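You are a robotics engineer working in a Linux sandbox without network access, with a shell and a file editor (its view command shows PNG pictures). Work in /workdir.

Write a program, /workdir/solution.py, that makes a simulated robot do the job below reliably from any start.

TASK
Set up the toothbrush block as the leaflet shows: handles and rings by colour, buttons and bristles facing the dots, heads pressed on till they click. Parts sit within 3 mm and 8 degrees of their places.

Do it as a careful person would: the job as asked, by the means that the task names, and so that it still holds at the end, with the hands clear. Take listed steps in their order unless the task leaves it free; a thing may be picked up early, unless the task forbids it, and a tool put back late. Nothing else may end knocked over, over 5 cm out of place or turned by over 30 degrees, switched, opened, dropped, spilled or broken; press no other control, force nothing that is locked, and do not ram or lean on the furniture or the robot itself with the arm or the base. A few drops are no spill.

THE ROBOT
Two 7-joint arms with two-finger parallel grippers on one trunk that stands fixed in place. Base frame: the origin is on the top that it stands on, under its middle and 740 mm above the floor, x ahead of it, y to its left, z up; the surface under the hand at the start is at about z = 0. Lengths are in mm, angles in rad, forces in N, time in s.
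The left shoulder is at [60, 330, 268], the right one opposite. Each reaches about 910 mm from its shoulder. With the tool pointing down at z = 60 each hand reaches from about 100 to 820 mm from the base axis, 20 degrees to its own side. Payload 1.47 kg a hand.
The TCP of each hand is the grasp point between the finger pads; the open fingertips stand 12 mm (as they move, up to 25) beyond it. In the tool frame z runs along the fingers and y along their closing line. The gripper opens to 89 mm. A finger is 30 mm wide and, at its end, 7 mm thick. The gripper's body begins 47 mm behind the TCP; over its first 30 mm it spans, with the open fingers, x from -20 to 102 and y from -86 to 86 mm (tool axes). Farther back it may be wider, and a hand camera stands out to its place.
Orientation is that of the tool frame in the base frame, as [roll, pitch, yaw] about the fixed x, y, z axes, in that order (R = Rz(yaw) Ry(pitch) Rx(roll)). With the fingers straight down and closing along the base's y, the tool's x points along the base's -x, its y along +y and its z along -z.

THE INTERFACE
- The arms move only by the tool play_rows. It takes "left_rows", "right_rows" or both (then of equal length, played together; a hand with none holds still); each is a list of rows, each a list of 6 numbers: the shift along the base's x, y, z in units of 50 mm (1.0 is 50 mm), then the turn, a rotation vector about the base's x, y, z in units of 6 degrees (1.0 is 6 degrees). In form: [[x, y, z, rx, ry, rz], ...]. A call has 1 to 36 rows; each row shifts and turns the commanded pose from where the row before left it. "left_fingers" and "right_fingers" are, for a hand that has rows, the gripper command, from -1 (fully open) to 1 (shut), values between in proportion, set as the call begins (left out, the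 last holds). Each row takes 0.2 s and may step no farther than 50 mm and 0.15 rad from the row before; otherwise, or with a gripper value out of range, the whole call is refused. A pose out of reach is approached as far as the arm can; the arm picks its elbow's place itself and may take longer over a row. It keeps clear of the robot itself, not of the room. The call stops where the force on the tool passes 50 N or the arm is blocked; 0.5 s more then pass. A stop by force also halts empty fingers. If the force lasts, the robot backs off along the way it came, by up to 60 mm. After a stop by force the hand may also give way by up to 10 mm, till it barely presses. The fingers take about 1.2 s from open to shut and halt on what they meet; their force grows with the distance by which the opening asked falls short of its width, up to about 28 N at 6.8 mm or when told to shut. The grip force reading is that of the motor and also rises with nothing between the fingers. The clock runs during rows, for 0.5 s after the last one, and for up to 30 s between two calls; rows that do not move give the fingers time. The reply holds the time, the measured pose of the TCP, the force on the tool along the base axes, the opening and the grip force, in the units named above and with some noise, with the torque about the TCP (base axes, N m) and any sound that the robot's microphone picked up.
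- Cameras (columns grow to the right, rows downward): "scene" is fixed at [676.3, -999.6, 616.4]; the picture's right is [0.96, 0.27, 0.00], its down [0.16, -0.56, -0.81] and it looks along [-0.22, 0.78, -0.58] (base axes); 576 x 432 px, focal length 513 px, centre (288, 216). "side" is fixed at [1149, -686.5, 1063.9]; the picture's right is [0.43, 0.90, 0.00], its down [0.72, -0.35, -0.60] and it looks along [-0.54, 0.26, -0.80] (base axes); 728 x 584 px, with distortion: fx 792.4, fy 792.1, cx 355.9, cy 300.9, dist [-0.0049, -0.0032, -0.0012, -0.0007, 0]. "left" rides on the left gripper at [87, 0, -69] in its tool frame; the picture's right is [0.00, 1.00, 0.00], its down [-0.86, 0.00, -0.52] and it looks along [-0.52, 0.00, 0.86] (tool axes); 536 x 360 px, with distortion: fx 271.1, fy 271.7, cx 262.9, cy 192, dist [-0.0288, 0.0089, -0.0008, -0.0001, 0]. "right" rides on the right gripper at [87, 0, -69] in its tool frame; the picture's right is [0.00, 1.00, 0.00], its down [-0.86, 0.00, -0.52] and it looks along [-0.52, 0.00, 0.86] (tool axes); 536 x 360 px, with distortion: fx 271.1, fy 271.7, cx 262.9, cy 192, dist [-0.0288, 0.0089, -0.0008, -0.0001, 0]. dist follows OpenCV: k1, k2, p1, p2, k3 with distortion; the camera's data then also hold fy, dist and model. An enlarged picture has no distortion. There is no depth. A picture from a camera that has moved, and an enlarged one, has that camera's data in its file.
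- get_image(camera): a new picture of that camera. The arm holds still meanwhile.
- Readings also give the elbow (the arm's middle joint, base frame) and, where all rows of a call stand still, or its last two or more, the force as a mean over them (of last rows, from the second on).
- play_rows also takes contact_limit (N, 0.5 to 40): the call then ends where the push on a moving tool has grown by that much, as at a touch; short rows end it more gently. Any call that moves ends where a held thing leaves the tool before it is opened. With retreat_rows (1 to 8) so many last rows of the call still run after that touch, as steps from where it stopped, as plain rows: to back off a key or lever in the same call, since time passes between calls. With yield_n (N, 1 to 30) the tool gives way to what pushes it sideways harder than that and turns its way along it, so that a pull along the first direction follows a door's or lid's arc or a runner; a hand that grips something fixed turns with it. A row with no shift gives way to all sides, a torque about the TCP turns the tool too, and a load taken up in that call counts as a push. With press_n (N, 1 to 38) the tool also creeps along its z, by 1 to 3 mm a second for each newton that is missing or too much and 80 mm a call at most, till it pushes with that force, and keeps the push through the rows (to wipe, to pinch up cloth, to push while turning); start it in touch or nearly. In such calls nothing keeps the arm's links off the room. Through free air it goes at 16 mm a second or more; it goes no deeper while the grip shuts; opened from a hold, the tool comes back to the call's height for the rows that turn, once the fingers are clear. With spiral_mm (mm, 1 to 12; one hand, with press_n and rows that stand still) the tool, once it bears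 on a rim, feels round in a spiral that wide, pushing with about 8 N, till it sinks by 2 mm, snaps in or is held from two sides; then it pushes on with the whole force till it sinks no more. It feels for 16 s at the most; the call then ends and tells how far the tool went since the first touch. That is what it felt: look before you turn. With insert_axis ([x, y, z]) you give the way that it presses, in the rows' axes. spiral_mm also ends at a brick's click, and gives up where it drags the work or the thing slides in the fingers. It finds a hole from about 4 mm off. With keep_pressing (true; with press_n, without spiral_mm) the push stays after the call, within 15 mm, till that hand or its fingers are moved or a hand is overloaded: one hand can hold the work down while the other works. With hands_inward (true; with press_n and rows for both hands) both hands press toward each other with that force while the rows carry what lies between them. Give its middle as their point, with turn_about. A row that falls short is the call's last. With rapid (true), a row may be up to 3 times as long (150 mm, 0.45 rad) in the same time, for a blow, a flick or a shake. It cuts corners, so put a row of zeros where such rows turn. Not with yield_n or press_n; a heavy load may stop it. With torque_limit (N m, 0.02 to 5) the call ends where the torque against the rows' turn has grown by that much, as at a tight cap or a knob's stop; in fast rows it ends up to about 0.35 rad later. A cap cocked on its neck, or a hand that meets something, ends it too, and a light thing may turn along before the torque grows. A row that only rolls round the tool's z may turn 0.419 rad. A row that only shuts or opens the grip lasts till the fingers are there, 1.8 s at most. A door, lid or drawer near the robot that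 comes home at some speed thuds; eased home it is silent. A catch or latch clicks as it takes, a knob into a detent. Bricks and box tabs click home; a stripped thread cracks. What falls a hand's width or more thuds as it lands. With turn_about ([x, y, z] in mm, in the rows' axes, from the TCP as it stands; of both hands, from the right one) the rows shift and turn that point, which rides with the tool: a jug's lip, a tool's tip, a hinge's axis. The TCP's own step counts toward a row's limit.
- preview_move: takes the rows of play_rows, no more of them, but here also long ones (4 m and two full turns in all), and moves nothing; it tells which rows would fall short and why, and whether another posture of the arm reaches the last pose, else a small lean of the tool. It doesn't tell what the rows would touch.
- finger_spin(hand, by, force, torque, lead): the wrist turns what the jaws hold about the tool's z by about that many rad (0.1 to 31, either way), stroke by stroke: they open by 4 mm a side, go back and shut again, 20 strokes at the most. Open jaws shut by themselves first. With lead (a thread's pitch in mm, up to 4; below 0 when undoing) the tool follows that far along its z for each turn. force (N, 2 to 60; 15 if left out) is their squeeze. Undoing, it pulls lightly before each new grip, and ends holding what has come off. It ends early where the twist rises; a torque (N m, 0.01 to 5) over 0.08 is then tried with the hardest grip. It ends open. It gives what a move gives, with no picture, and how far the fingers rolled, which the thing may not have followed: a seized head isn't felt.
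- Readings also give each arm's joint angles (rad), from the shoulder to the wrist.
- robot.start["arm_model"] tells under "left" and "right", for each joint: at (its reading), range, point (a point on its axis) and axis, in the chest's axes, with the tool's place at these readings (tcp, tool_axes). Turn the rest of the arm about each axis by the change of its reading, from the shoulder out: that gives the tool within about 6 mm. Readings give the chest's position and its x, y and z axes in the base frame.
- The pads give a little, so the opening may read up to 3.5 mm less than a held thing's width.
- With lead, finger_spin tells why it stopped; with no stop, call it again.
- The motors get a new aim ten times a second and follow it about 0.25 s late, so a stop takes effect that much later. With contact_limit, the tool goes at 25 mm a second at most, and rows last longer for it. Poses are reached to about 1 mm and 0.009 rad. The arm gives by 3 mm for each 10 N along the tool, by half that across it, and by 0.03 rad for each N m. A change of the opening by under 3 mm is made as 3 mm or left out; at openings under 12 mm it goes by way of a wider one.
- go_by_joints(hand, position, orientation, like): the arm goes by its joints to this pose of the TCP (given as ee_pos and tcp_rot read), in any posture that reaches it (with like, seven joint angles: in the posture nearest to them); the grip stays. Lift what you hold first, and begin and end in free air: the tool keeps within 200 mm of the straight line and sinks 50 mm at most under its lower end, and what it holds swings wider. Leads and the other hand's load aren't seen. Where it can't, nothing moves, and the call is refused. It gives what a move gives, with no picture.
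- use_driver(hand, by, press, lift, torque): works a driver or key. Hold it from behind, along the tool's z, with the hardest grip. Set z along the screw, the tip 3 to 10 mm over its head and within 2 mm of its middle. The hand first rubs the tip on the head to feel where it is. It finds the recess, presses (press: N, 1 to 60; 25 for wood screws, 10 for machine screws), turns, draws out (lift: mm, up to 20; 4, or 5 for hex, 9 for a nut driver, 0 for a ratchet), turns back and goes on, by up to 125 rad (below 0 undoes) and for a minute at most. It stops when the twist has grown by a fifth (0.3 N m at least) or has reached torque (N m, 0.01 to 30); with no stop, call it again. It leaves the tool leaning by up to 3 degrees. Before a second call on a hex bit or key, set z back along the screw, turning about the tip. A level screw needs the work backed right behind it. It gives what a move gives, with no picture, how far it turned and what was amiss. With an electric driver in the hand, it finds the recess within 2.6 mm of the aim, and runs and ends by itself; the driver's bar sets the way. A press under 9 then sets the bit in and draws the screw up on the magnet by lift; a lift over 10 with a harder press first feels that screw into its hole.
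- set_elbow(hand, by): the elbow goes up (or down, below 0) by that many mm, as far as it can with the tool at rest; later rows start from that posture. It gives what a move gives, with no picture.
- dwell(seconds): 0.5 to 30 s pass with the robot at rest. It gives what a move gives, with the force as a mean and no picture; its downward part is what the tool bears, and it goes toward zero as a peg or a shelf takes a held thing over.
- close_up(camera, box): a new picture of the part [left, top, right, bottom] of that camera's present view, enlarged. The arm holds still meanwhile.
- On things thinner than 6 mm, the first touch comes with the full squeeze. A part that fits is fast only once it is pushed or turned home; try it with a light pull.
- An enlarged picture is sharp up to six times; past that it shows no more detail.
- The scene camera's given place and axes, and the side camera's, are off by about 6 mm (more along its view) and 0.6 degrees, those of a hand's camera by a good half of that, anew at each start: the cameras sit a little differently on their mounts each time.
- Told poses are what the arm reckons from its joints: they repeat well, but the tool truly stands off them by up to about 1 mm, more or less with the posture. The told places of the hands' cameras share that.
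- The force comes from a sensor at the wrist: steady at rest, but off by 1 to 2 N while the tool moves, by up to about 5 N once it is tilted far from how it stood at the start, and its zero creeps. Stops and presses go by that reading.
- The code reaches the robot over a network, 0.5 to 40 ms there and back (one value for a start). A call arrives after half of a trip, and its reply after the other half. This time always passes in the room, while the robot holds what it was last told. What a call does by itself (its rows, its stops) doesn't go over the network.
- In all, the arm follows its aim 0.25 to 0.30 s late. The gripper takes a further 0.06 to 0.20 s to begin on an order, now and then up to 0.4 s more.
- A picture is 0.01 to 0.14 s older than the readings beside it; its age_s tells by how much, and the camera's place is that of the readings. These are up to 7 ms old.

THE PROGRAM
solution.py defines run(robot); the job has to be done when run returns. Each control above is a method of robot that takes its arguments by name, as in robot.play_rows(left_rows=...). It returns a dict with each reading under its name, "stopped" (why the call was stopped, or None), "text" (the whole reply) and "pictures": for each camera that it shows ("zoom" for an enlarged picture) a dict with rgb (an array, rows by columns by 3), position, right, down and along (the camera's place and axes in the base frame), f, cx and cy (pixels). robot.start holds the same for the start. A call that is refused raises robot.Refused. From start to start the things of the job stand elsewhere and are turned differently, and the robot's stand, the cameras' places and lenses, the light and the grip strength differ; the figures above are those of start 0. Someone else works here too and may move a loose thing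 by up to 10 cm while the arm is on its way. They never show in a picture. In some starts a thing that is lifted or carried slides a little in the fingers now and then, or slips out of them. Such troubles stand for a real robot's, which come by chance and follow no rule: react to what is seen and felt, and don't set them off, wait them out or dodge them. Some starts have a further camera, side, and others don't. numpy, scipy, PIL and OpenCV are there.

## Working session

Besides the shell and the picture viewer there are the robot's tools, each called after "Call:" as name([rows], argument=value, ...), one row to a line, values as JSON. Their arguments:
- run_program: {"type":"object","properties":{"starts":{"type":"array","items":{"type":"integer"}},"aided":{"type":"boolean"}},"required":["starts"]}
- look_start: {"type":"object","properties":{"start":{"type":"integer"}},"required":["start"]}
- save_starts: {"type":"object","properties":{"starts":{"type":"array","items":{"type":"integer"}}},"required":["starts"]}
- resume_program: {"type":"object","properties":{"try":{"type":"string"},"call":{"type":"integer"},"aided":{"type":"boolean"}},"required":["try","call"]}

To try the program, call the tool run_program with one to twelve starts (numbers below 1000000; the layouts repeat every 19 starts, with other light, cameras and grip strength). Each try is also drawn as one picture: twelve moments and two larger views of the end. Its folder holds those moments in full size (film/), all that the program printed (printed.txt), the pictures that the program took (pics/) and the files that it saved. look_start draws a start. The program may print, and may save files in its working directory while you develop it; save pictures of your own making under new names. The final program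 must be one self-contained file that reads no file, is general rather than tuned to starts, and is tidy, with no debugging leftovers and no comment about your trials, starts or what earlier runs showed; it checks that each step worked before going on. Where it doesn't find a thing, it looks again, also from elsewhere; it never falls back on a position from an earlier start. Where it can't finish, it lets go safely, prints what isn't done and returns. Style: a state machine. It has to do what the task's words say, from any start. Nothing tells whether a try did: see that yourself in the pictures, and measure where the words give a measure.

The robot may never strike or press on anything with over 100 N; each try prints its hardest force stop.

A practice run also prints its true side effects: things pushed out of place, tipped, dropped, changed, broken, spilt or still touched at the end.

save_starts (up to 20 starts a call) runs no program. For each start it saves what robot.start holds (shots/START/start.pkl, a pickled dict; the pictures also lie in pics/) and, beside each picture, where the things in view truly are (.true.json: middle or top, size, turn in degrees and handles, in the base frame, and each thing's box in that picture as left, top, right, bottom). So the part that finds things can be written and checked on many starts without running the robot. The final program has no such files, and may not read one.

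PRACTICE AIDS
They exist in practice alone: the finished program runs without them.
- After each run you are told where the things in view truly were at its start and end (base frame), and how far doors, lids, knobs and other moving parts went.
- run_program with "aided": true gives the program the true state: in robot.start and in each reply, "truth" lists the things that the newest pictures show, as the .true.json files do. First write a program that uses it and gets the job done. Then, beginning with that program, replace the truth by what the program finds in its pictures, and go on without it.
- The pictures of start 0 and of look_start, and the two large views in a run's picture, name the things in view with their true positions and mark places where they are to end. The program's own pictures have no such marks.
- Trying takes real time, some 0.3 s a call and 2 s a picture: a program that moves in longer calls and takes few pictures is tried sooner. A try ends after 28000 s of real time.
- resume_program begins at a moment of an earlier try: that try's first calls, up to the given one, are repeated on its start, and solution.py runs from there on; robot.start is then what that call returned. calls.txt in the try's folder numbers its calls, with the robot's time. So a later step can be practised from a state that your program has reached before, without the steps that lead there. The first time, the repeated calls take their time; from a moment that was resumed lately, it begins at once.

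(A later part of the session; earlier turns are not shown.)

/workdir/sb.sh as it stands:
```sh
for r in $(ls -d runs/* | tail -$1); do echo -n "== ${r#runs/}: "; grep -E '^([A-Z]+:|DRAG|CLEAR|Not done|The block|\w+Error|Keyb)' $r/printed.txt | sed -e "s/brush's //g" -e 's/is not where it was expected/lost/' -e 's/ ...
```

Call:
run_program(starts=[126,127,128,129])

```text
start 126: the program ran to its end; ended at 3241 s after 1864 calls; force stops 1, the hardest at 69 N; side effects: none; picture: runs/042_start126/film.png
truly, at the start (base frame, mm): toothbrush block middle [352.0, -176.0, 15.0], turned -110.0 degrees; teal toothbrush handle middle [177.0, -137.0, 79.0], turned -28.0 degrees; teal marker ring middle [391.0, -420.0, 3.0], turned 25.0 degrees; brush cover middle [552.0, -240.0, 18.0], turned -154.0 degrees; pink toothbrush handle middle [125.0, 20.0, 79.0], turned -84.0 degrees; pink marker ring middle [598.0, -481.0, 13.0], turned -154.0 degrees; brush cover middle [285.0, -352.0, 18.0], turned -150.0 degrees; rinsing beaker middle [757.0, -433.0, 43.0], turned 54.0 degrees; mint toothpaste tube middle [112.0, -50.0, 65.0], turned -50.0 degrees; brush head middle [470.0, -385.0, 44.0], turned -75.0 degrees; brush head middle [506.0, -421.0, 44.0], turned -10.0 degrees; leaflet middle [584.0, 14.0, 133.0], turned -47.0 degrees
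truly, at the end (base frame, mm): toothbrush block middle [352.0, -176.0, 15.0], turned -110.0 degrees; teal toothbrush handle middle [387.0, -84.0, 86.0], turned -110.0 degrees; teal marker ring middle [317.0, -263.0, 10.0], turned -34.0 degrees; brush cover middle [387.0, -84.0, 198.0], turned -1.0 degrees; pink toothbrush handle middle [365.0, -142.0, 86.0], turned -112.0 degrees; pink marker ring middle [365.0, -143.0, 142.0], turned -111.0 degrees; brush cover middle [365.0, -142.0, 198.0], turned -54.0 degrees; rinsing beaker middle [323.0, -259.0, 56.0], turned -26.0 degrees; mint toothpaste tube middle [187.0, -3.0, 12.0], turned 30.0 degrees; brush head middle [364.0, -142.0, 179.0], turned -113.0 degrees; brush head middle [386.0, -84.0, 179.0], turned -110.0 degrees; leaflet middle [584.0, 15.0, 133.0], turned -47.0 degrees

start 127: the program ran to its end; ended at 2345 s after 1342 calls; force stops 0; side effects: none; picture: runs/042_start127/film.png
truly, at the start (base frame, mm): toothbrush block middle [332.0, -217.0, 15.0], turned -44.0 degrees; teal toothbrush handle middle [175.0, -222.0, 79.0], turned -37.0 degrees; teal marker ring middle [417.0, -376.0, 3.0], turned -29.0 degrees; brush cover middle [657.0, -600.0, 18.0], turned -93.0 degrees; pink toothbrush handle middle [288.0, -9.0, 79.0], turned -84.0 degrees; pink marker ring middle [640.0, -481.0, 3.0], turned 90.0 degrees; brush cover middle [429.0, -98.0, 18.0], turned -43.0 degrees; rinsing beaker middle [666.0, -276.0, 43.0], turned -46.0 degrees; mint toothpaste tube middle [213.0, 92.0, 65.0], turned -175.0 degrees; brush head middle [470.0, -385.0, 44.0], turned -75.0 degrees; brush head middle [506.0, -421.0, 44.0], turned -10.0 degrees; leaflet middle [571.0, 19.0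, 133.0], turned -45.0 degrees
truly, at the end (base frame, mm): toothbrush block middle [332.0, -217.0, 15.0], turned -44.0 degrees; teal toothbrush handle middle [261.0, -148.0, 86.0], turned -44.0 degrees; teal marker ring middle [261.0, -148.0, 142.0], turned 28.0 degrees; brush cover middle [306.0, -191.0, 199.0], turned 142.0 degrees; pink toothbrush handle middle [306.0, -192.0, 86.0], turned -45.0 degrees; pink marker ring middle [306.0, -192.0, 142.0], turned -145.0 degrees; brush cover middle [261.0, -148.0, 198.0], turned -107.0 degrees; rinsing beaker middle [394.0, -278.0, 50.0], turned -39.0 degrees; mint toothpaste tube middle [346.0, -220.0, 42.0], turned 177.0 degrees; brush head middle [260.0, -149.0, 179.0], turned -44.0 degrees; brush head middle [305.0, -192.0, 179.0], turned -46.0 degrees; leaflet middle [571.0, 19.0, 133.0], turned -45.0 degrees

start 128: the program ran to its end; ended at 2423 s after 1297 calls; force stops 0; side effects: none; picture: runs/042_start128/film.png
truly, at the start (base frame, mm): toothbrush block middle [322.0, -157.0, 15.0], turned -164.0 degrees; teal toothbrush handle middle [275.0, -23.0, 79.0], turned -44.0 degrees; teal marker ring middle [415.0, -467.0, 3.0], turned 106.0 degrees; brush cover middle [523.0, -550.0, 18.0], turned 69.0 degrees; pink toothbrush handle middle [159.0, -4.0, 79.0], turned -45.0 degrees; pink marker ring middle [559.0, -502.0, 13.0], turned -48.0 degrees; brush cover middle [483.0, -249.0, 18.0], turned -171.0 degrees; rinsing beaker middle [548.0, -319.0, 43.0], turned 64.0 degrees; mint toothpaste tube middle [63.0, -219.0, 65.0], turned -154.0 degrees; brush head middle [470.0, -385.0, 44.0], turned -75.0 degrees; brush head middle [506.0, -421.0, 44.0], turned -10.0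 degrees; leaflet middle [621.0, -31.0, 133.0], turned -41.0 degrees
truly, at the end (base frame, mm): toothbrush block middle [322.0, -157.0, 15.0], turned -164.0 degrees; teal toothbrush handle middle [416.0, -131.0, 86.0], turned -164.0 degrees; teal marker ring middle [415.0, -131.0, 142.0], turned 130.0 degrees; brush cover middle [356.0, -147.0, 198.0], turned 174.0 degrees; pink toothbrush handle middle [356.0, -147.0, 86.0], turned -164.0 degrees; pink marker ring middle [356.0, -147.0, 142.0], turned 120.0 degrees; brush cover middle [416.0, -131.0, 199.0], turned 141.0 degrees; rinsing beaker middle [237.0, -181.0, 50.0], turned 115.0 degrees; mint toothpaste tube middle [124.0, -198.0, 12.0], turned -101.0 degrees; brush head middle [356.0, -146.0, 179.0], turned -164.0 degrees; brush head middle [416.0, -130.0, 179.0], turned -165.0 degrees; leaflet middle [621.0, -31.0, 133.0], turned -41.0 degrees

start 129: the program ran to its end; ended at 2621 s after 1481 calls; force stops 0; side effects: none; picture: runs/042_start129/film.png
truly, at the start (base frame, mm): toothbrush block middle [412.0, 294.0, 15.0], turned 125.0 degrees; teal toothbrush handle middle [430.0, 418.0, 79.0], turned -101.0 degrees; teal marker ring middle [88.0, 25.0, 13.0], turned -137.0 degrees; brush cover middle [208.0, 302.0, 18.0], turned -57.0 degrees; pink toothbrush handle middle [440.0, 489.0, 79.0], turned -163.0 degrees; pink marker ring middle [27.0, 109.0, 3.0], turned 75.0 degrees; brush cover middle [149.0, -57.0, 18.0], turned 103.0 degrees; rinsing beaker middle [189.0, -122.0, 43.0], turned 38.0 degrees; mint toothpaste tube middle [611.0, 323.0, 65.0], turned 116.0 degrees; brush head middle [180.0, 96.0, 44.0], turned -165.0 degrees; brush head middle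 [144.0, 60.0, 44.0], turned -100.0 degrees; leaflet middle [574.0, 18.0, 133.0], turned -122.0 degrees
truly, at the end (base frame, mm): toothbrush block middle [412.0, 294.0, 15.0], turned 125.0 degrees; teal toothbrush handle middle [468.0, 214.0, 86.0], turned 124.0 degrees; teal marker ring middle [468.0, 214.0, 142.0], turned -168.0 degrees; brush cover middle [467.0, 213.0, 199.0], turned 2.0 degrees; pink toothbrush handle middle [433.0, 264.0, 86.0], turned 125.0 degrees; pink marker ring middle [433.0, 264.0, 142.0], turned -179.0 degrees; brush cover middle [433.0, 264.0, 198.0], turned 121.0 degrees; rinsing beaker middle [361.0, 366.0, 50.0], turned -39.0 degrees; mint toothpaste tube middle [399.0, 311.0, 72.0], turned 120.0 degrees; brush head middle [433.0, 264.0, 179.0], turned 122.0 degrees; brush head middle [468.0, 214.0, 179.0], turned 127.0 degrees; leaflet middle [574.0, 18.0, 133.0], turned -122.0 degrees
```

```bash
cd /workdir && sh sb.sh 4 | sed -E 's/DROP: ([a-z ]+) (lift|travel|over|lineup) \|PLACE: [a-z ]+ lost/<\1>/g'
```

```text
== 042_start126: <teal handle>|<pink handle>|<teal ring>|MEASURE: teal ring lost|CLEAR teal ring #434 861s|DRAG teal ring #434 861s|DRAG: there is no way to get at the teal ring|CLEAR teal ring #465 901s|DRAG teal ring #465 901s|DRAG: there is no way to get at the teal ring|CLEAR teal ring #495 941s|DRAG teal ring #495 941s|DRAG: there is no way to get at the teal ring|CLEAR teal ring #525 979s|DRAG teal ring #525 979s|DRAG: there is no way to get at the teal ring|CLEAR teal ring #555 1020s|DRAG teal ring #555 1020s|DRAG: there is no way to get at the teal ring|CLEAR teal ring #585 1060s|DRAG teal ring #585 1060s|DRAG: there is no way to get at the teal ring|CLEAR teal ring #615 1102s|DRAG teal ring #615 1102s|DRAG: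 there is no way to get at the teal ring|CLEAR teal ring #645 1142s|DRAG teal ring #645 1142s|DRAG: there is no way to get at the teal ring|SKIP: teal ring|<pink ring>|<teal head>|CLEAR teal head #801 1379s|CLEAR teal head #835 1447s|DRAG teal head #835 1447s|CLEAR teal head #850 1476s|DRAG teal head #850 1476s|<pink head>|<teal cover>|<pink cover>|<tube>|PICK: fingers closed to 39.1 mm on the tube|SKIP: tube|<beaker>|SKIP: beaker|The block is set up.|
== 042_start127: <teal handle>|<pink handle>|<teal ring>|<pink ring>|<teal head>|MEASURE: teal head lost|<pink head>|<teal cover>|PLACE: right arm finds no clear way|<pink cover>|<tube>|CLEAR tube #1119 1948s|DRAG tube #1119 1948s|CLEAR tube #1135 1988s|DRAG tube #1135 1988s|CLEAR tube #1151 2023s|DRAG tube #1151 2023s|CLEAR tube #1167 2061s|DRAG tube #1167 2061s|CLEAR tube #1183 2099s|DRAG tube #1183 2099s|CLEAR tube #1199 2137s|DRAG tube #1199 2137s|CLEAR tube #1215 2174s|DRAG tube #1215 2174s|CLEAR tube #1231 2209s|DRAG tube #1231 2209s|SKIP: tube|<beaker>|The block is set up.|
== 042_start128: <teal handle>|<pink handle>|PICK: pink handle lost|PLACE: teal ring lost|<pink ring>|<teal head>|MEASURE: teal head lost|PLACE: pink head lost|CLEAR pink head #708 1322s|DRAG pink head #708 1322s|<teal cover>|<pink cover>|MEASURE: pink cover lost|<tube>|CLEAR tube #1135 2086s|DRAG tube #1135 2086s|CLEAR tube #1150 2112s|DRAG tube #1150 2112s|CLEAR tube #1165 2137s|DRAG tube #1165 2137s|CLEAR tube #1180 2163s|DRAG tube #1180 2163s|CLEAR tube #1195 2189s|DRAG tube #1195 2189s|CLEAR tube #1210 2215s|DRAG tube #1210 2215s|CLEAR tube #1225 2241s|DRAG tube #1225 2241s|CLEAR tube #1240 2268s|DRAG tube #1240 2268s|SKIP: tube|<beaker>|The block is set up.|
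== 042_start129: <teal handle>|PICK: pink handle lost|<pink handle>|<teal ring>|PLACE: pink ring lost|PICK: pink ring lost|<teal head>|PLACE: pink head lost|<teal cover>|<pink cover>|PICK: pink cover lost|<tube>|<beaker>|The block is set up.|
```

```bash
cd /workdir && for s in 126 127 128; do echo == $s; awk '/DROP: tube/,/SKIP: tube/' runs/042_start$s/printed.txt | grep -E "measure tube [2-5]|plan|drag|grasp|set_down|heard" | sed -E 's/ d .*@/ @/; s/\] \[.*\] (RELAY)?/] \1/; s/stopped in row ([0-9]+) \([a-z ]+\):/r\1/; s/^ +//' | cut -c1-130 | head -$([ $s = 126 ] && echo 40 || echo 11); done; grep -h -B3 -A1 "passed\|50 N" runs/042_start126/printed.txt | cut -c1-200
```

```text
== 126
#1314 place  [310.0, -152.3, 314.0] F [-0.5, -0.9, 0.1] w 20.7  {'heard': 'thud'}
[488] #1339 measure tube 2 p0.89 s0.88 sh1.00 @189.4 -161.3 11.9 y-70.0 t96.1
plan right 13.5 (62, 33, 6, 8, 1.5707963267948966, 21) lean 96 [ 1.1 -0.8  0.   2.7 -0.1  1.4  1. ] RELAY [153. -30.  14.]
#1353 grasp  [184.9, -158.3, 30.0] F [-0.5, -1.3, 0.5] w 34.5  
#1361 set_down {'contact_limit': 3} [186.9, -87.9, 31.1] F [-0.2, -1.1, 0.5] w 34.5 r15 TOUCH 
[493] #1369 measure tube 2 p0.90 s0.90 sh1.00 @184.2 -87.6 11.6 y43.4 t95.9
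plan right 12.7 (62, 33, 6, 8, 1.5707963267948966, 21) lean 61 [ 0.7 -1.1  0.   3.   0.7  1.1  1.4] RELAY [143. -36.  14.]
#1380 grasp  [183.0, -90.3, 32.5] F [-0.4, -1.6, 1.1] w 31.5  
#1389 set_down {'contact_limit': 3} [184.4, -85.8, 35.5] F [-0.4, -1.5, -0.4] w 31.5 r13 TOUCH 
[498] #1397 measure tube 2 p0.89 s0.90 sh1.00 @186.8 -87.3 11.5 y34.7 t98.4
plan right 13.1 (62, 33, 6, 8, 1.5707963267948966, 21) lean 86 [ 0.9 -0.6  0.   2.6  0.3  1.2  1.7] RELAY [135. -44.  15.]
#1407 grasp  [185.4, -79.8, 31.2] F [-0.6, -1.9, 4.1] w 31.5  
#1415 set_down {'contact_limit': 3} [178.2, -79.3, 33.3] F [0.0, -1.4, -0.8] w 31.5 r12 TOUCH 
[503] #1423 measure tube 2 p0.87 s0.90 sh1.00 @185.6 -87.7 11.5 y-115.1 t95.6
plan right 12.9 (62, 33, 6, 8, 1.5707963267948966, 21) lean 84 [ 1.  -0.9  0.   2.9  0.2  1.   1.5] RELAY [135. -44.  14.]
#1437 grasp  [176.3, -88.5, 29.5] F [1.6, -0.6, 2.3] w 39.1 r1 the force on the tool passed its limit at 69 N (the readings are fr
[514] #1462 measure tube 2 p0.87 s0.88 sh1.00 @180.8 -92.2 11.7 y-119.4 t95.8
plan right 14.3 (62, 33, 6, 8, 1.5707963267948966, 21) lean 61 [ 0.6 -0.9  0.   2.9  0.7  1.2  1. ] RELAY [135. -44.  14.]
#1473 grasp  [180.4, -95.6, 32.8] F [-0.7, -2.3, 3.9] w 32.0  
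#1481 set_down {'contact_limit': 3} [184.2, -85.1, 34.8] F [-0.4, -1.6, 0.0] w 32.0 r14 TOUCH 
[519] #1489 measure tube 2 p0.88 s0.88 sh1.00 @183.8 -87.5 12.0 y-116.4 t95.7
plan right 13.4 (62, 33, 6, -8, 1.5707963267948966, 21) lean 84 [ 1.  -0.9  0.   2.9  0.2  1.  -1.6] RELAY [155.  55.  14.]
#1498 grasp  [176.8, -86.2, 30.4] F [-4.5, -8.1, 17.8] w 32.0  
#1506 set_down {'contact_limit': 3} [184.5, 6.7, 33.2] F [-0.1, -1.7, 0.6] w 32.0 r10 TOUCH 
[524] #1514 measure tube 2 p0.89 s0.91 sh1.00 @187.7 -1.7 11.8 y-138.4 t96.0
plan right 13.3 (62, 33, 6, -8, 1.5707963267948966, 21) lean 84 [ 1.2 -0.6  0.   2.7  0.1  0.8 -0.9] RELAY [155.  55.  14.]
#1528 grasp  [181.6, 3.1, 31.0] F [-0.7, -3.5, 6.9] w 31.5  
#1536 set_down {'contact_limit': 3} [182.5, 5.5, 31.3] F [-0.1, -1.6, 1.4] w 31.5 r15 TOUCH 
[529] #1544 measure tube 2 p0.89 s0.90 sh1.00 @185.7 -3.8 11.6 y42.2 t96.0
plan right 13.3 (62, 33, 6, -8, 1.5707963267948966, 21) lean 84 [ 1.2 -0.6  0.   2.7  0.1  0.8 -0.9] RELAY [155.  55.  14.]
#1557 grasp  [179.1, 0.7, 31.3] F [0.5, -2.4, 2.5] w 31.5  
#1565 set_down {'contact_limit': 3} [183.8, 6.9, 31.4] F [-0.2, -1.8, 1.3] w 31.5 r14 TOUCH 
== 127
#1094 place  [344.1, -101.8, 356.5] F [-0.4, -0.7, -0.7] w 20.5  {'heard': 'thud'}
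[312] #1119 measure tube 2 p0.99 s0.90 sh1.00 @346.7 -220.7 41.9 y-169.5 t96.0
#1121 drag  [348.4, -219.4, 262.0] F [-0.6, -0.8, -0.4] w 0.0  
#1123 drag {'contact_limit': 3} [348.2, -219.0, 82.6] F [-0.7, -0.7, -0.9] w 0.0 r15 TOUCH 
[314] #1135 measure tube 2 p0.99 s0.89 sh1.00 @346.6 -220.5 41.8 y-169.5 t96.0
#1137 drag  [348.5, -218.9, 262.2] F [-0.8, -0.8, -0.7] w 0.0  
#1139 drag {'contact_limit': 3} [348.4, -218.9, 82.6] F [-0.6, -0.9, 0.6] w 0.0 r15 TOUCH 
[316] #1151 measure tube 2 p0.99 s0.89 sh1.00 @346.7 -220.8 41.8 y10.7 t96.0
#1153 drag  [349.1, -219.7, 262.1] F [-0.6, -0.9, -0.4] w 0.0  
#1155 drag {'contact_limit': 3} [347.5, -218.6, 82.5] F [-0.6, -0.9, 0.3] w 0.0 r15 TOUCH 
[318] #1167 measure tube 2 p0.99 s0.89 sh1.00 @346.6 -220.7 41.6 y10.7 t96.0
== 128
#1111 place  [253.2, -137.8, 253.9] F [-0.6, -0.5, -0.4] w 43.5  {'heard': 'thud'}
[377] #1135 measure tube 2 p0.87 s0.90 sh1.00 @123.8 -198.4 12.1 y-114.3 t95.9
#1137 drag  [121.4, -200.3, 232.7] F [-0.7, -0.6, -0.3] w 0.0  
#1139 drag {'contact_limit': 3} [121.5, -200.5, 52.7] F [-0.6, -0.4, -0.1] w 0.0 r16 TOUCH 
[379] #1150 measure tube 2 p0.87 s0.90 sh1.00 @124.1 -198.2 12.2 y-114.4 t95.9
#1152 drag  [121.9, -200.3, 232.4] F [-0.5, -0.5, -0.4] w 0.0  
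#1154 drag {'contact_limit': 3} [121.8, -200.3, 52.6] F [-0.6, -0.6, -0.1] w 0.0 r16 TOUCH 
[381] #1165 measure tube 2 p0.87 s0.90 sh1.00 @123.9 -198.4 12.3 y-114.3 t95.9
#1167 drag  [121.6, -200.8, 232.3] F [-0.6, -0.8, 0.2] w 0.0  
#1169 drag {'contact_limit': 3} [121.6, -199.4, 52.8] F [-1.0, -0.7, 2.9] w 0.0 r15 TOUCH 
[383] #1180 measure tube 2 p0.87 s0.89 sh1.00 @124.0 -198.3 11.9 y65.5 t95.9
  [504] #1426 touch_up tube 1 p0.88 s0.88 sh0.86 d 0.1 0.2 0.0 @185.7 -87.5 11.5 y-115.1 t95.6
  [505] #1428 touch_up tube 1 p0.91 s0.93 sh1.00 d 0.2 0.2 0.0 @185.9 -87.2 11.5 y-115.1 t95.6
    #1436 move {'contact_limit': 3} [178.1, -85.5, 30.2] F [-0.6, -1.6, 1.6] w 54.1 stopped in row 8 (right hand): TOUCH 
    #1437 grasp  [176.3, -88.5, 29.5] F [1.6, -0.6, 2.3] w 39.1 stopped in row 1 (right hand): the force on the tool passed its limit at 69 N (the readings are from after the stop) 
PICK: the fingers closed to 39.1 mm on the tube
```

```bash
cd /workdir && ls && wc -l src/*.py && cat build.sh && cat src/g_job.py
```

```text
build.sh
cases
cat3.py
dev.py
dg.py
e.py
ed.py
mkcases.py
mont.py
o27.pkl
o34.pkl
o38.pkl
o41.pkl
o43.pkl
ok.py
pics
pr.sh
rect.py
replay.py
ring7.npy
runs
s1.txt
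s2.txt
sb.sh
seq.py
shots
sim.py
solution.py
solution_034.py
src
src_016
src_023
src_025
src_029
src_030
src_033
src_034
src_042
start0
stress.py
t1.py
t10.py
t11.py
t12.py
t13.py
t14.py
t2.py
t20.py
t21.py
t22.py
t23.py
t24.py
t25.py
t26.py
t27.py
t28.py
t29.py
t3.py
t30.py
t31.py
t32.py
t33.py
t34.py
t35.py
t36.py
t37.py
t38.py
t39.py
t4.py
t40.py
t41.py
t42.py
t43.py
t44.py
t45.py
t46.py
t47.py
t48.py
t49.py
t5.py
t50.py
t51.py
t52.py
t53.py
t54.py
t55.py
t56.py
t57.py
t58.py
t59.py
t6.py
t60.py
t7.py
t8.py
t9.py
tab.py
truth.py
unused.py
x_cfg.py
x_dev.py
x_drop.py
x_exp.py
x_flip.py
x_move.py
x_survey.py
xbase.py
   160 src/a_head.py
   285 src/b_shapes.py
   428 src/c_vision.py
   258 src/d_motion.py
   244 src/e_eyes.py
   182 src/f_plan.py
   438 src/g_job.py
  1995 total
cd /workdir; cat src/[a-y]_*.py $1 > solution.py; python3 -c "import solution"


# --------------------------------------------------------------------------- the job

PRESS_OPENING = 44.0
MOST_TURN = 30 * DEG
MOST_ATTEMPTS = 14      # for one part
MOST_SETBACKS = 30


class State(enum.Enum):
    ORIENT = "orient"
    SURVEY = "survey"
    MEASURE = "measure"
    PLAN = "make_plan"
    PICK = "pick"
    PLACE = "place"
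    PRESS = "press"
    TURN = "turn"
    CLEAR = "clear"
    DRAG = "drag"
    REVIEW = "review"
    RECOVER = "recover"
    FINISH = "finish"
    END = None


class Job:
    """The state machine.  Each state is a method that returns the next state, or raises a Setback."""

    def __init__(self, robot):
        self.robot = robot
        self.leaflet, self.block, self.rack = Thing("leaflet", LEAFLET), Thing("block", BLOCK), Thing("rack", RACK)
        holes = {name: frame((x, 0, HOLE_FLOOR)) for name, (x, _) in HOLES.items()}
        handles = [Thing(f"{colour} handle", HANDLE, colour, self.block, holes[colour]) for colour in ("teal", "pink")]
        rings = [Thing(f"{on.colour} ring", RING, on.colour, on, frame(UP * SHOULDER)) for on in handles]
        self.heads = [Thing(f"{on.colour} brush's head", HEAD, "", on, frame(UP * COLLAR_TOP)) for on in handles]
        covers = [Thing(f"{on.base.colour} brush's cover", COVER, "", on, frame(UP * COVER_FOOT)) for on in self.heads]
        others = [Thing(name, kind, "", self.block, holes[name]) for name, kind in (("tube", TUBE), ("beaker", BEAKER))]
        self.parts = handles + rings + self.heads + covers + others
        self.arms = [Arm(robot, name) for name in HANDS]
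        self.room = Room(self.arms, [self.leaflet, self.block, self.rack, *self.parts])
        self.eyes, self.planner = Eyes(robot, self.room), Planner(self.room)
        self.part = self.plan = self.arm = None
        self.askew = 0.0        # the turn that the part still needs to be rid of
        self.setbacks = 0

    def run(self):
        state = State.ORIENT
        while state is not State.END:
            try:
                state = getattr(self, state.value)()
            except Exception as trouble:
                print(f"{state.name}: {trouble}")
                state = self.set_back(state, trouble)
        undone = [part.name for part in self.parts if not part.done]
        print("Not done: " + ", ".join(undone) if undone else "The block is set up.")

    def set_back(self, state, trouble):
        """Notes what went wrong in a state, and gives the state to go on with."""
        if isinstance(trouble, Lost):
            self.forget(trouble.thing, refuted=state is State.MEASURE)
        elif self.plan and state in (State.PICK, State.PLACE, State.TURN):
            self.planner.failed.append(self.plan)
        self.setbacks += 1
        if state is State.FINISH:
            return State.END
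        return State.RECOVER if self.setbacks < MOST_SETBACKS else State.FINISH

    def forget(self, thing, refuted=False):
        """Marks a thing as still to be found, and with a part all that was set on it."""
        for part in self.parts:
            aloft = part.pose is not None and part.pose[2, 3] > SHOULDER
            if part.base is thing is not self.block and aloft and part is not self.arm.load:
                self.forget(part)
        if thing.pose is not None:
            near = thing.base and thing.base.pose is not None and length((thing.pose - thing.goal())[:2, 3]) < 20
            thing.maybe_seated = thing.done or bool(near) and not refuted
            thing.ghost = thing.solids() if near else ()
            thing.refuted += (thing.middle(),) * refuted
            thing.last_seen, thing.pose, thing.done = thing.pose, None, False

    def take_up(self, *things):
        """Chooses the arm that is nearer to the things, with a liking for one whose camera is calibrated."""
        def reach(arm):
            return max(length((thing.middle() - arm.chain.shoulder)[:2]) for thing in things) - 120 * arm.calibrated
        return self.use(min(self.arms, key=reach))

    def use(self, arm):
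        self.arm = arm
        if not arm.calibrated:
            self.eyes.calibrate(arm, self.block)
        return arm

    def orient(self):
        """Raises the hands over all that stands on the table, and finds the leaflet and the block."""
        for arm in self.arms:
            arm.shift(UP * max(350 - arm.pose[2, 3], 2))
            if self.setbacks:
                self.room.follow(arm, np.append(arm.joints[:6], wrapped(arm.joints[6] + 1.8, 5.6)))
        views = self.eyes.fixed() + [self.eyes.wide(arm) for arm in self.arms]
        for thing in (self.leaflet, self.block):
            if thing.pose is None:
                self.eyes.spot_large(thing, views)
            if thing.pose is None:
                raise Setback(f"the {thing.name} is not in sight")
        self.room.fence(self.leaflet)
        self.room.choose_rests()
        for arm in self.arms:
            arm.calibrated = False
        self.reseat()
        self.take_up(self.block)
        self.reseat()
        return State.SURVEY

    def reseat(self):
        """What stands in the block has gone along with it."""
        for part in self.parts:
            if part.done:
                part.pose = part.goal()

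    def missing(self):
        """The parts that have to be searched for, the large ones first."""
        parts = [part for part in self.parts if part.pose is None and not part.maybe_seated]
        return sorted(parts, key=lambda part: (part.kind is HEAD, -part.kind.height))

    def survey(self):
        """Looks all over the table for the parts whose places are not known, first near where they were."""
        for part in self.missing():
            if part.kind in (HANDLE, TUBE) and part.lifted and not part.hunted:
                part.hunted = True
                self.eyes.hunt(self.take_up(replace(part, pose=part.last_seen)), part)
            part.hunted = part.pose is not None
        if missing := self.missing():
            near = self.block.pose if missing[0].last_seen is None else missing[0].last_seen
            for count, arm in enumerate(self.eyes.lookouts(near[:3, 3] * (1, 1, 0))):
                view = self.eyes.wide(arm)
                for _, alike in itertools.groupby(missing, lambda part: (part.kind, part.colour)):
                    self.look_for(arm, view, list(alike), thoroughly=count >= 3)
                if not (missing := self.missing()):
                    break
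            else:
                for part in missing:
                    part.maybe_seated = part.lifted
                self.setbacks += 6
                raise Setback("not found: " + ", ".join(part.name for part in missing))
        if self.rack.pose is None and all(head.pose is not None and not head.attempts for head in self.heads):
            self.eyes.spot_rack(self.take_up(*self.heads), self.rack, self.heads)
        self.room.choose_rests()
        return State.MEASURE

    def look_for(self, arm, view, alike, thoroughly):
        """A part is expected to stand as it was laid out, unless it has been lifted."""
        kind, lifted = alike[0].kind, any(part.lifted for part in alike)
        usual = RACK_TOP if kind is HEAD and not lifted else 0.0
        if thoroughly or lifted:
            for level in dict.fromkeys((usual, 0.0, RACK_TOP, BLOCK_TOP)):
                self.eyes.spot_parts(arm, view, alike, [raised(standing(kind), level), raised(fallen(kind), level)])
        else:
            self.eyes.spot_parts(arm, view, alike, [raised(standing(kind), usual)])

    def twist(self, part):
        """How far a part is turned from the way in which the block faces."""
        return wrapped(yaw_of(part.pose) - yaw_of(self.block.pose), part.kind.period) if part.kind.period else 0.0

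    def measure(self):
        """Measures the part that the leaflet names next, and decides what it still needs."""
        part = self.part = next((part for part in self.parts if not part.done), None)
        if part is None:
            return State.REVIEW
        if part.maybe_seated:
            part.pose, part.maybe_seated = part.goal(), False
        pose = self.eyes.measure(self.take_up(part, part.base), part)
        part.pose = settled(part, pose)
        miss = apply(pose - part.goal(), UP * part.kind.height / 2)
        if length(miss[:2]) < 5 and miss[2] < -3.5:
            raise Lost(part)
        self.askew = self.twist(part)
        if part.kind is HEAD and pose[2, 3] > SHOULDER:
            need = self.need_of_head(miss)
        elif length(miss) > 2.8 or tilt_of(pose) > 7 * DEG or abs(self.askew) > MOST_TURN:
            need = State.PLAN
        else:
            need = State.TURN if abs(self.askew) > self.tolerance() else None
        if need:
            part.attempts += 1
            return need if part.attempts <= MOST_ATTEMPTS else State.FINISH
        part.done, self.planner.failed = True, []
        return State.MEASURE

    def need_of_head(self, miss):
        """A head is lined up with its handle before it is pressed home; from then on the two turn as one."""
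        head, handle = self.part, self.part.base
        if miss[2] > CLICK_TRAVEL - 2 and tilt_of(head.pose) > 5 * DEG:
            return State.PLAN
        if length(miss[:2]) > 6:
            raise Lost(handle)
        if head.attempts > 1:
            handle.pose = settled(handle, self.eyes.measure(self.arm, handle))
        head.clicked = head.clicked and miss[2] < 2.8
        twists = np.array([self.twist(head), self.twist(handle)])
        if not head.clicked:
            self.askew = wrapped(twists[0] - twists[1])
            return State.TURN if abs(self.askew) > self.tolerance() else State.PRESS
        self.askew = twists.mean()
        return State.TURN if np.abs(twists).max() > self.tolerance() and abs(self.askew) > 1.5 * DEG else None

    def tolerance(self):
        return min(2.4 + 0.6 * self.part.attempts, 7) * DEG

    def make_plan(self):
        return State.PICK if self.choose_plan() else State.CLEAR

    def clear(self):
        """Sets aside a loose part that crowds the one to be taken.  With none there, a low part is dragged clear."""
        part, balls = self.part, carried(self.part.pose[None], self.part.kind.balls())
        room = {other: gaps(balls, other.solids())[0] for other in self.parts if other is not part and not other.done}
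        for other in sorted((other for other in room if room[other] < 25), key=room.get):
            self.part, other.pose = other, settled(other, self.eyes.measure(self.arm, other))
            if self.choose_plan(aside=True):
                return State.PICK
        if part.corners()[:, 2].max() > 2 * BLOCK_TOP + 5:
            raise Setback(f"there is no way to take the {part.name}")
        self.part = part
        return State.DRAG

    def choose_plan(self, aside=False):
        """Plans to take the part to its place or else to a free spot of the table; tells whether there is a way."""
        spots, plans = self.planner.free_spots(self.part, self.block, self.leaflet), []
        for arm in (self.arm, self.room.other(self.arm)):
            if not plans or plans[0].cost > 5:
                plan = None if aside else self.planner.to_seat(arm, self.part)
                plan = plan or self.planner.to_table(arm, self.part, spots)
                plans += [plan] * bool(plan)
        if plans:
            self.plan = min(plans, key=lambda plan: plan.cost + 1.5 * (plan.arm is not self.arm))
            self.use(self.plan.arm)
        return bool(plans)

    def pick(self):
        arm, part = self.arm, self.part
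        self.room.travel(arm, self.plan.over_part)
        over = arm.pose
        arm.take(part, self.grasp())
        arm.glide(raised(arm.pose, LIFT_OFF + 4), step=4)
        arm.glide(shifted(arm.pose, (over - arm.pose)[:3, 3]))
        return State.PLACE

    def grasp(self):
        """Goes down by sight and shuts the fingers on the part; gives its pose in the tool frame."""
        arm, part, plan = self.arm, self.part, self.plan
        arm.fingers(plan.hold.opening)
        self.eyes.touch_up(arm, part)
        tips = carried((part.pose @ plan.grip)[None], finger_balls(plan.hold.opening))[0]
        arm.glide(raised(part.pose @ plan.grip, part.corners()[:, 2].max() + 14 - tips[:, 2].min()), contact_limit=10)
        self.eyes.touch_up(arm, part)
        tool = part.pose @ plan.grip
        arm.glide(raised(tool, arm.pose[2, 3] - tool[2, 3]))
        arm.glide(raised(tool, 4), step=3, contact_limit=5)
        arm.home_in(np.zeros(3), tool[:3, 3] + 3 * UP, 0.6)
        arm.move(raised(tool, -1), step=0.6, contact_limit=3)
        load_pose = inverse(arm.pose) @ part.pose
        arm.fingers(0)
        if abs(arm.opening - plan.hold.width) > 5:
            raise Setback(f"the fingers closed to {arm.opening} mm on the {part.name}")
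        return load_pose

    def place(self):
        arm, part, plan = self.arm, self.part, self.plan
        self.room.travel(arm, plan.over_goal)
        if plan.base:
            self.insert()
        else:
            self.set_down(plan.goal)
        if plan.base and part.kind is HEAD:
            self.stick_on()
        self.let_go()
        return State.MEASURE

    def stick_on(self):
        """Pushes a head so far that it holds on its shaft, and stops short of the click."""
        arm, home = self.arm, self.part.goal()[2, 3]
        for limit in (18, 24, 30):
            arm.shift(UP * min(home + 4.5 - arm.load_foot()[2], -1), step=1.2, contact_limit=limit)
            if arm.load_foot()[2] < home + CLICK_TRAVEL - 2:
                return
        raise Setback(f"the {self.part.name} does not go onto its shaft")

    def insert(self):
        """Lines the held part up over its seat by sight and lowers it till it bears."""
        arm, lead, plan = self.arm, self.part.kind.lead, self.plan
        for count, aside in enumerate([*np.zeros((3, 3)), *circle(1.2, 0, 5)]):
            if count < 2:
                self.line_up(lead + 30)
                self.line_up(lead + 4)
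            else:
                arm.shift(2.5 * UP)
                self.eyes.see_load(arm, plan.base, plan.goal[:3, 3] + lead * UP, True)
            over = arm.load_foot()[2] - plan.goal[2, 3]
            arm.home_in(arm.load_pose[:3, 3], plan.goal[:3, 3] + aside + over * UP, 0.35)
            bears = arm.shift(-UP * (over + 9), step=1.0, contact_limit=4)
            if bears and arm.load_foot()[2] - plan.goal[2, 3] < (3.2 if self.part.kind in (RING, HEAD) else 10):
                return
        raise Setback(f"the {self.part.name} does not go into its seat")

    def line_up(self, height):
        arm, plan = self.arm, self.plan
        arm.glide(raised(plan.goal, height) @ inverse(arm.load_pose), contact_limit=8)
        self.eyes.see_load(arm, plan.base, plan.goal[:3, 3] + self.part.kind.lead * UP, False)

    def set_down(self, goal):
        arm = self.arm
        arm.glide(raised(goal, 30) @ inverse(arm.load_pose), contact_limit=8)
        self.eyes.see_load(arm, None, goal[:3, 3], False)
        arm.move(raised(goal, 8) @ inverse(arm.load_pose), step=3, contact_limit=4)
        if not arm.shift(-20 * UP, step=0.8, contact_limit=3):
            raise Setback(f"nothing bears the {arm.load.name}")
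        arm.load_pose = inverse(arm.pose) @ raised(arm.pose @ arm.load_pose, goal[2, 3] - arm.load_foot()[2])

    def let_go(self):
        """Opens the fingers and lifts the hand clear of what stands below it."""
        arm = self.arm
        if arm.load:
            arm.unload()
        arm.fingers(max(arm.opening, self.plan.hold.opening if self.plan else 0))
        tops = [CRUISE] + [part.corners()[:, 2].max() + 25 for part in self.parts if part.pose is not None]
        tips = carried(arm.pose[None], finger_balls(arm.opening))[0]
        if (rise := max(tops) + 6 - tips[:, 2].min()) > 0:
            arm.shift(UP * min(rise, 25), step=4)
            arm.shift(UP * max(rise - 25, 1))
        arm.fingers(FULL_OPENING)

    def press(self):
        """Pushes a head down with the palm, harder each time, till it clicks."""
        arm, head = self.arm, self.part
        home, over = self.planner.to_press(arm, head)
        self.room.travel(arm, over)
        arm.fingers(PRESS_OPENING)
        self.eyes.touch_up(arm, head)
        home[:2, 3] = head.pose[:2, 3]
        arm.glide(raised(home, arm.pose[2, 3] - home[2, 3]))
        arm.glide(raised(home, CLICK_TRAVEL + 8), contact_limit=6)
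        for force in (12, 20, 27, 33, 38, 38):
            arm.shift(-UP * (arm.pose[2, 3] - home[2, 3] + 2), step=1.2, contact_limit=3)
            already_home = arm.pose[2, 3] - home[2, 3] < 1.5
            arm.play(np.zeros((8, 6)), press_n=force)
            head.clicked = arm.heard("snap") or already_home and force > 30
            if head.clicked:
                arm.play(np.zeros((3, 6)), press_n=15)
            arm.shift(3 * UP)
            arm.home_in(np.zeros(3), np.append(home[:2, 3], arm.pose[2, 3]), 0.5)
            if head.clicked:
                break
        else:
            raise Setback(f"the {head.name} does not click")
        head.pose = raised(head.pose, (head.goal() - head.pose)[2, 3])
        self.let_go()
        return State.MEASURE

    def turn(self):
        """Turns a part in its seat.  A head that has not clicked is borne down on, so that its handle stays put."""
        if not self.choose_plan():
            raise Setback(f"there is no way to turn the {self.part.name}")
        arm, part = self.arm, self.part
        self.room.travel(arm, self.plan.over_part)
        self.grasp()
        bearing = {"press_n": 9} if part.kind is HEAD and not part.clicked else {}
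        axis = (part.pose - arm.pose)[:3, 3].tolist()
        if bearing:
            arm.play(np.zeros((6, 6)), **bearing)
        arm.shift(np.zeros(3), -UP * np.clip(self.askew, -MOST_TURN, MOST_TURN), turn_about=axis, **bearing)
        self.let_go()
        return State.MEASURE

    def drag(self):
        """Draws a low part out into the open, with the tips of the shut fingers on its top."""
        arm, part = self.arm, self.part
        tool, over, way = self.planner.to_drag(arm, part)
        self.room.travel(arm, over)
        arm.fingers(0)
        arm.glide(raised(tool, 8), contact_limit=5)
        arm.shift(-14 * UP, step=0.6, contact_limit=3)
        arm.shift(-1.5 * UP)
        arm.shift(way, step=2, yield_n=5)
        arm.shift(10 * UP, step=2)
        part.pose, part.lifted, self.plan = shifted(part.pose, 0.75 * way), True, None
        self.let_go()
        return State.MEASURE

    def review(self):
        """Makes sure that every thing still is where it was last measured.  A brush is judged by its top."""
        pose = self.eyes.confirm(self.take_up(self.block), self.block)
        if length(apply(pose, BLOCK.corners) - self.block.corners()).max() > 2.5:
            self.eyes.calibrate(self.arm, self.block)
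            self.reseat()
        vouched = []
        for part in reversed(self.parts):
            if part.pose is not None and part not in vouched:
                vouched += self.planner.stack(part)
                try:
                    self.eyes.confirm(self.take_up(part), part)
                except Lost:
                    self.forget(part)
                    self.setbacks += 1
            elif part.maybe_seated and part.base.pose is not None:
                vouched += self.planner.stack(part.base)
        finished = all(part.done for part in self.parts) or self.setbacks > MOST_SETBACKS
        return State.FINISH if finished else State.SURVEY

    def recover(self):
        """Puts back what the hand still holds, gets it clear and takes stock."""
        if self.arm is not None:
            if self.arm.load:
                self.put_back()
            self.let_go()
        oriented = self.block.pose is not None and any(arm.calibrated for arm in self.arms)
        return State.REVIEW if oriented else State.ORIENT

    def put_back(self):
        """Sets the held part down where it was taken or, failing that, straight below the hand."""
        arm = self.arm
        try:
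            arm.fingers(0)
            arm.shift(UP * max(CRUISE + 60 - arm.load.lowest(arm.pose @ arm.load_pose), 1))
            self.room.travel(arm, self.plan.over_part)
            self.set_down(arm.load.last_seen)
        except Setback:
            if not arm.load:
                raise
            arm.shift(-UP * arm.load.lowest(arm.pose @ arm.load_pose), step=5, contact_limit=4)

    def finish(self):
        self.recover()
        return State.END


def run(robot):
    Job(robot).run()
```

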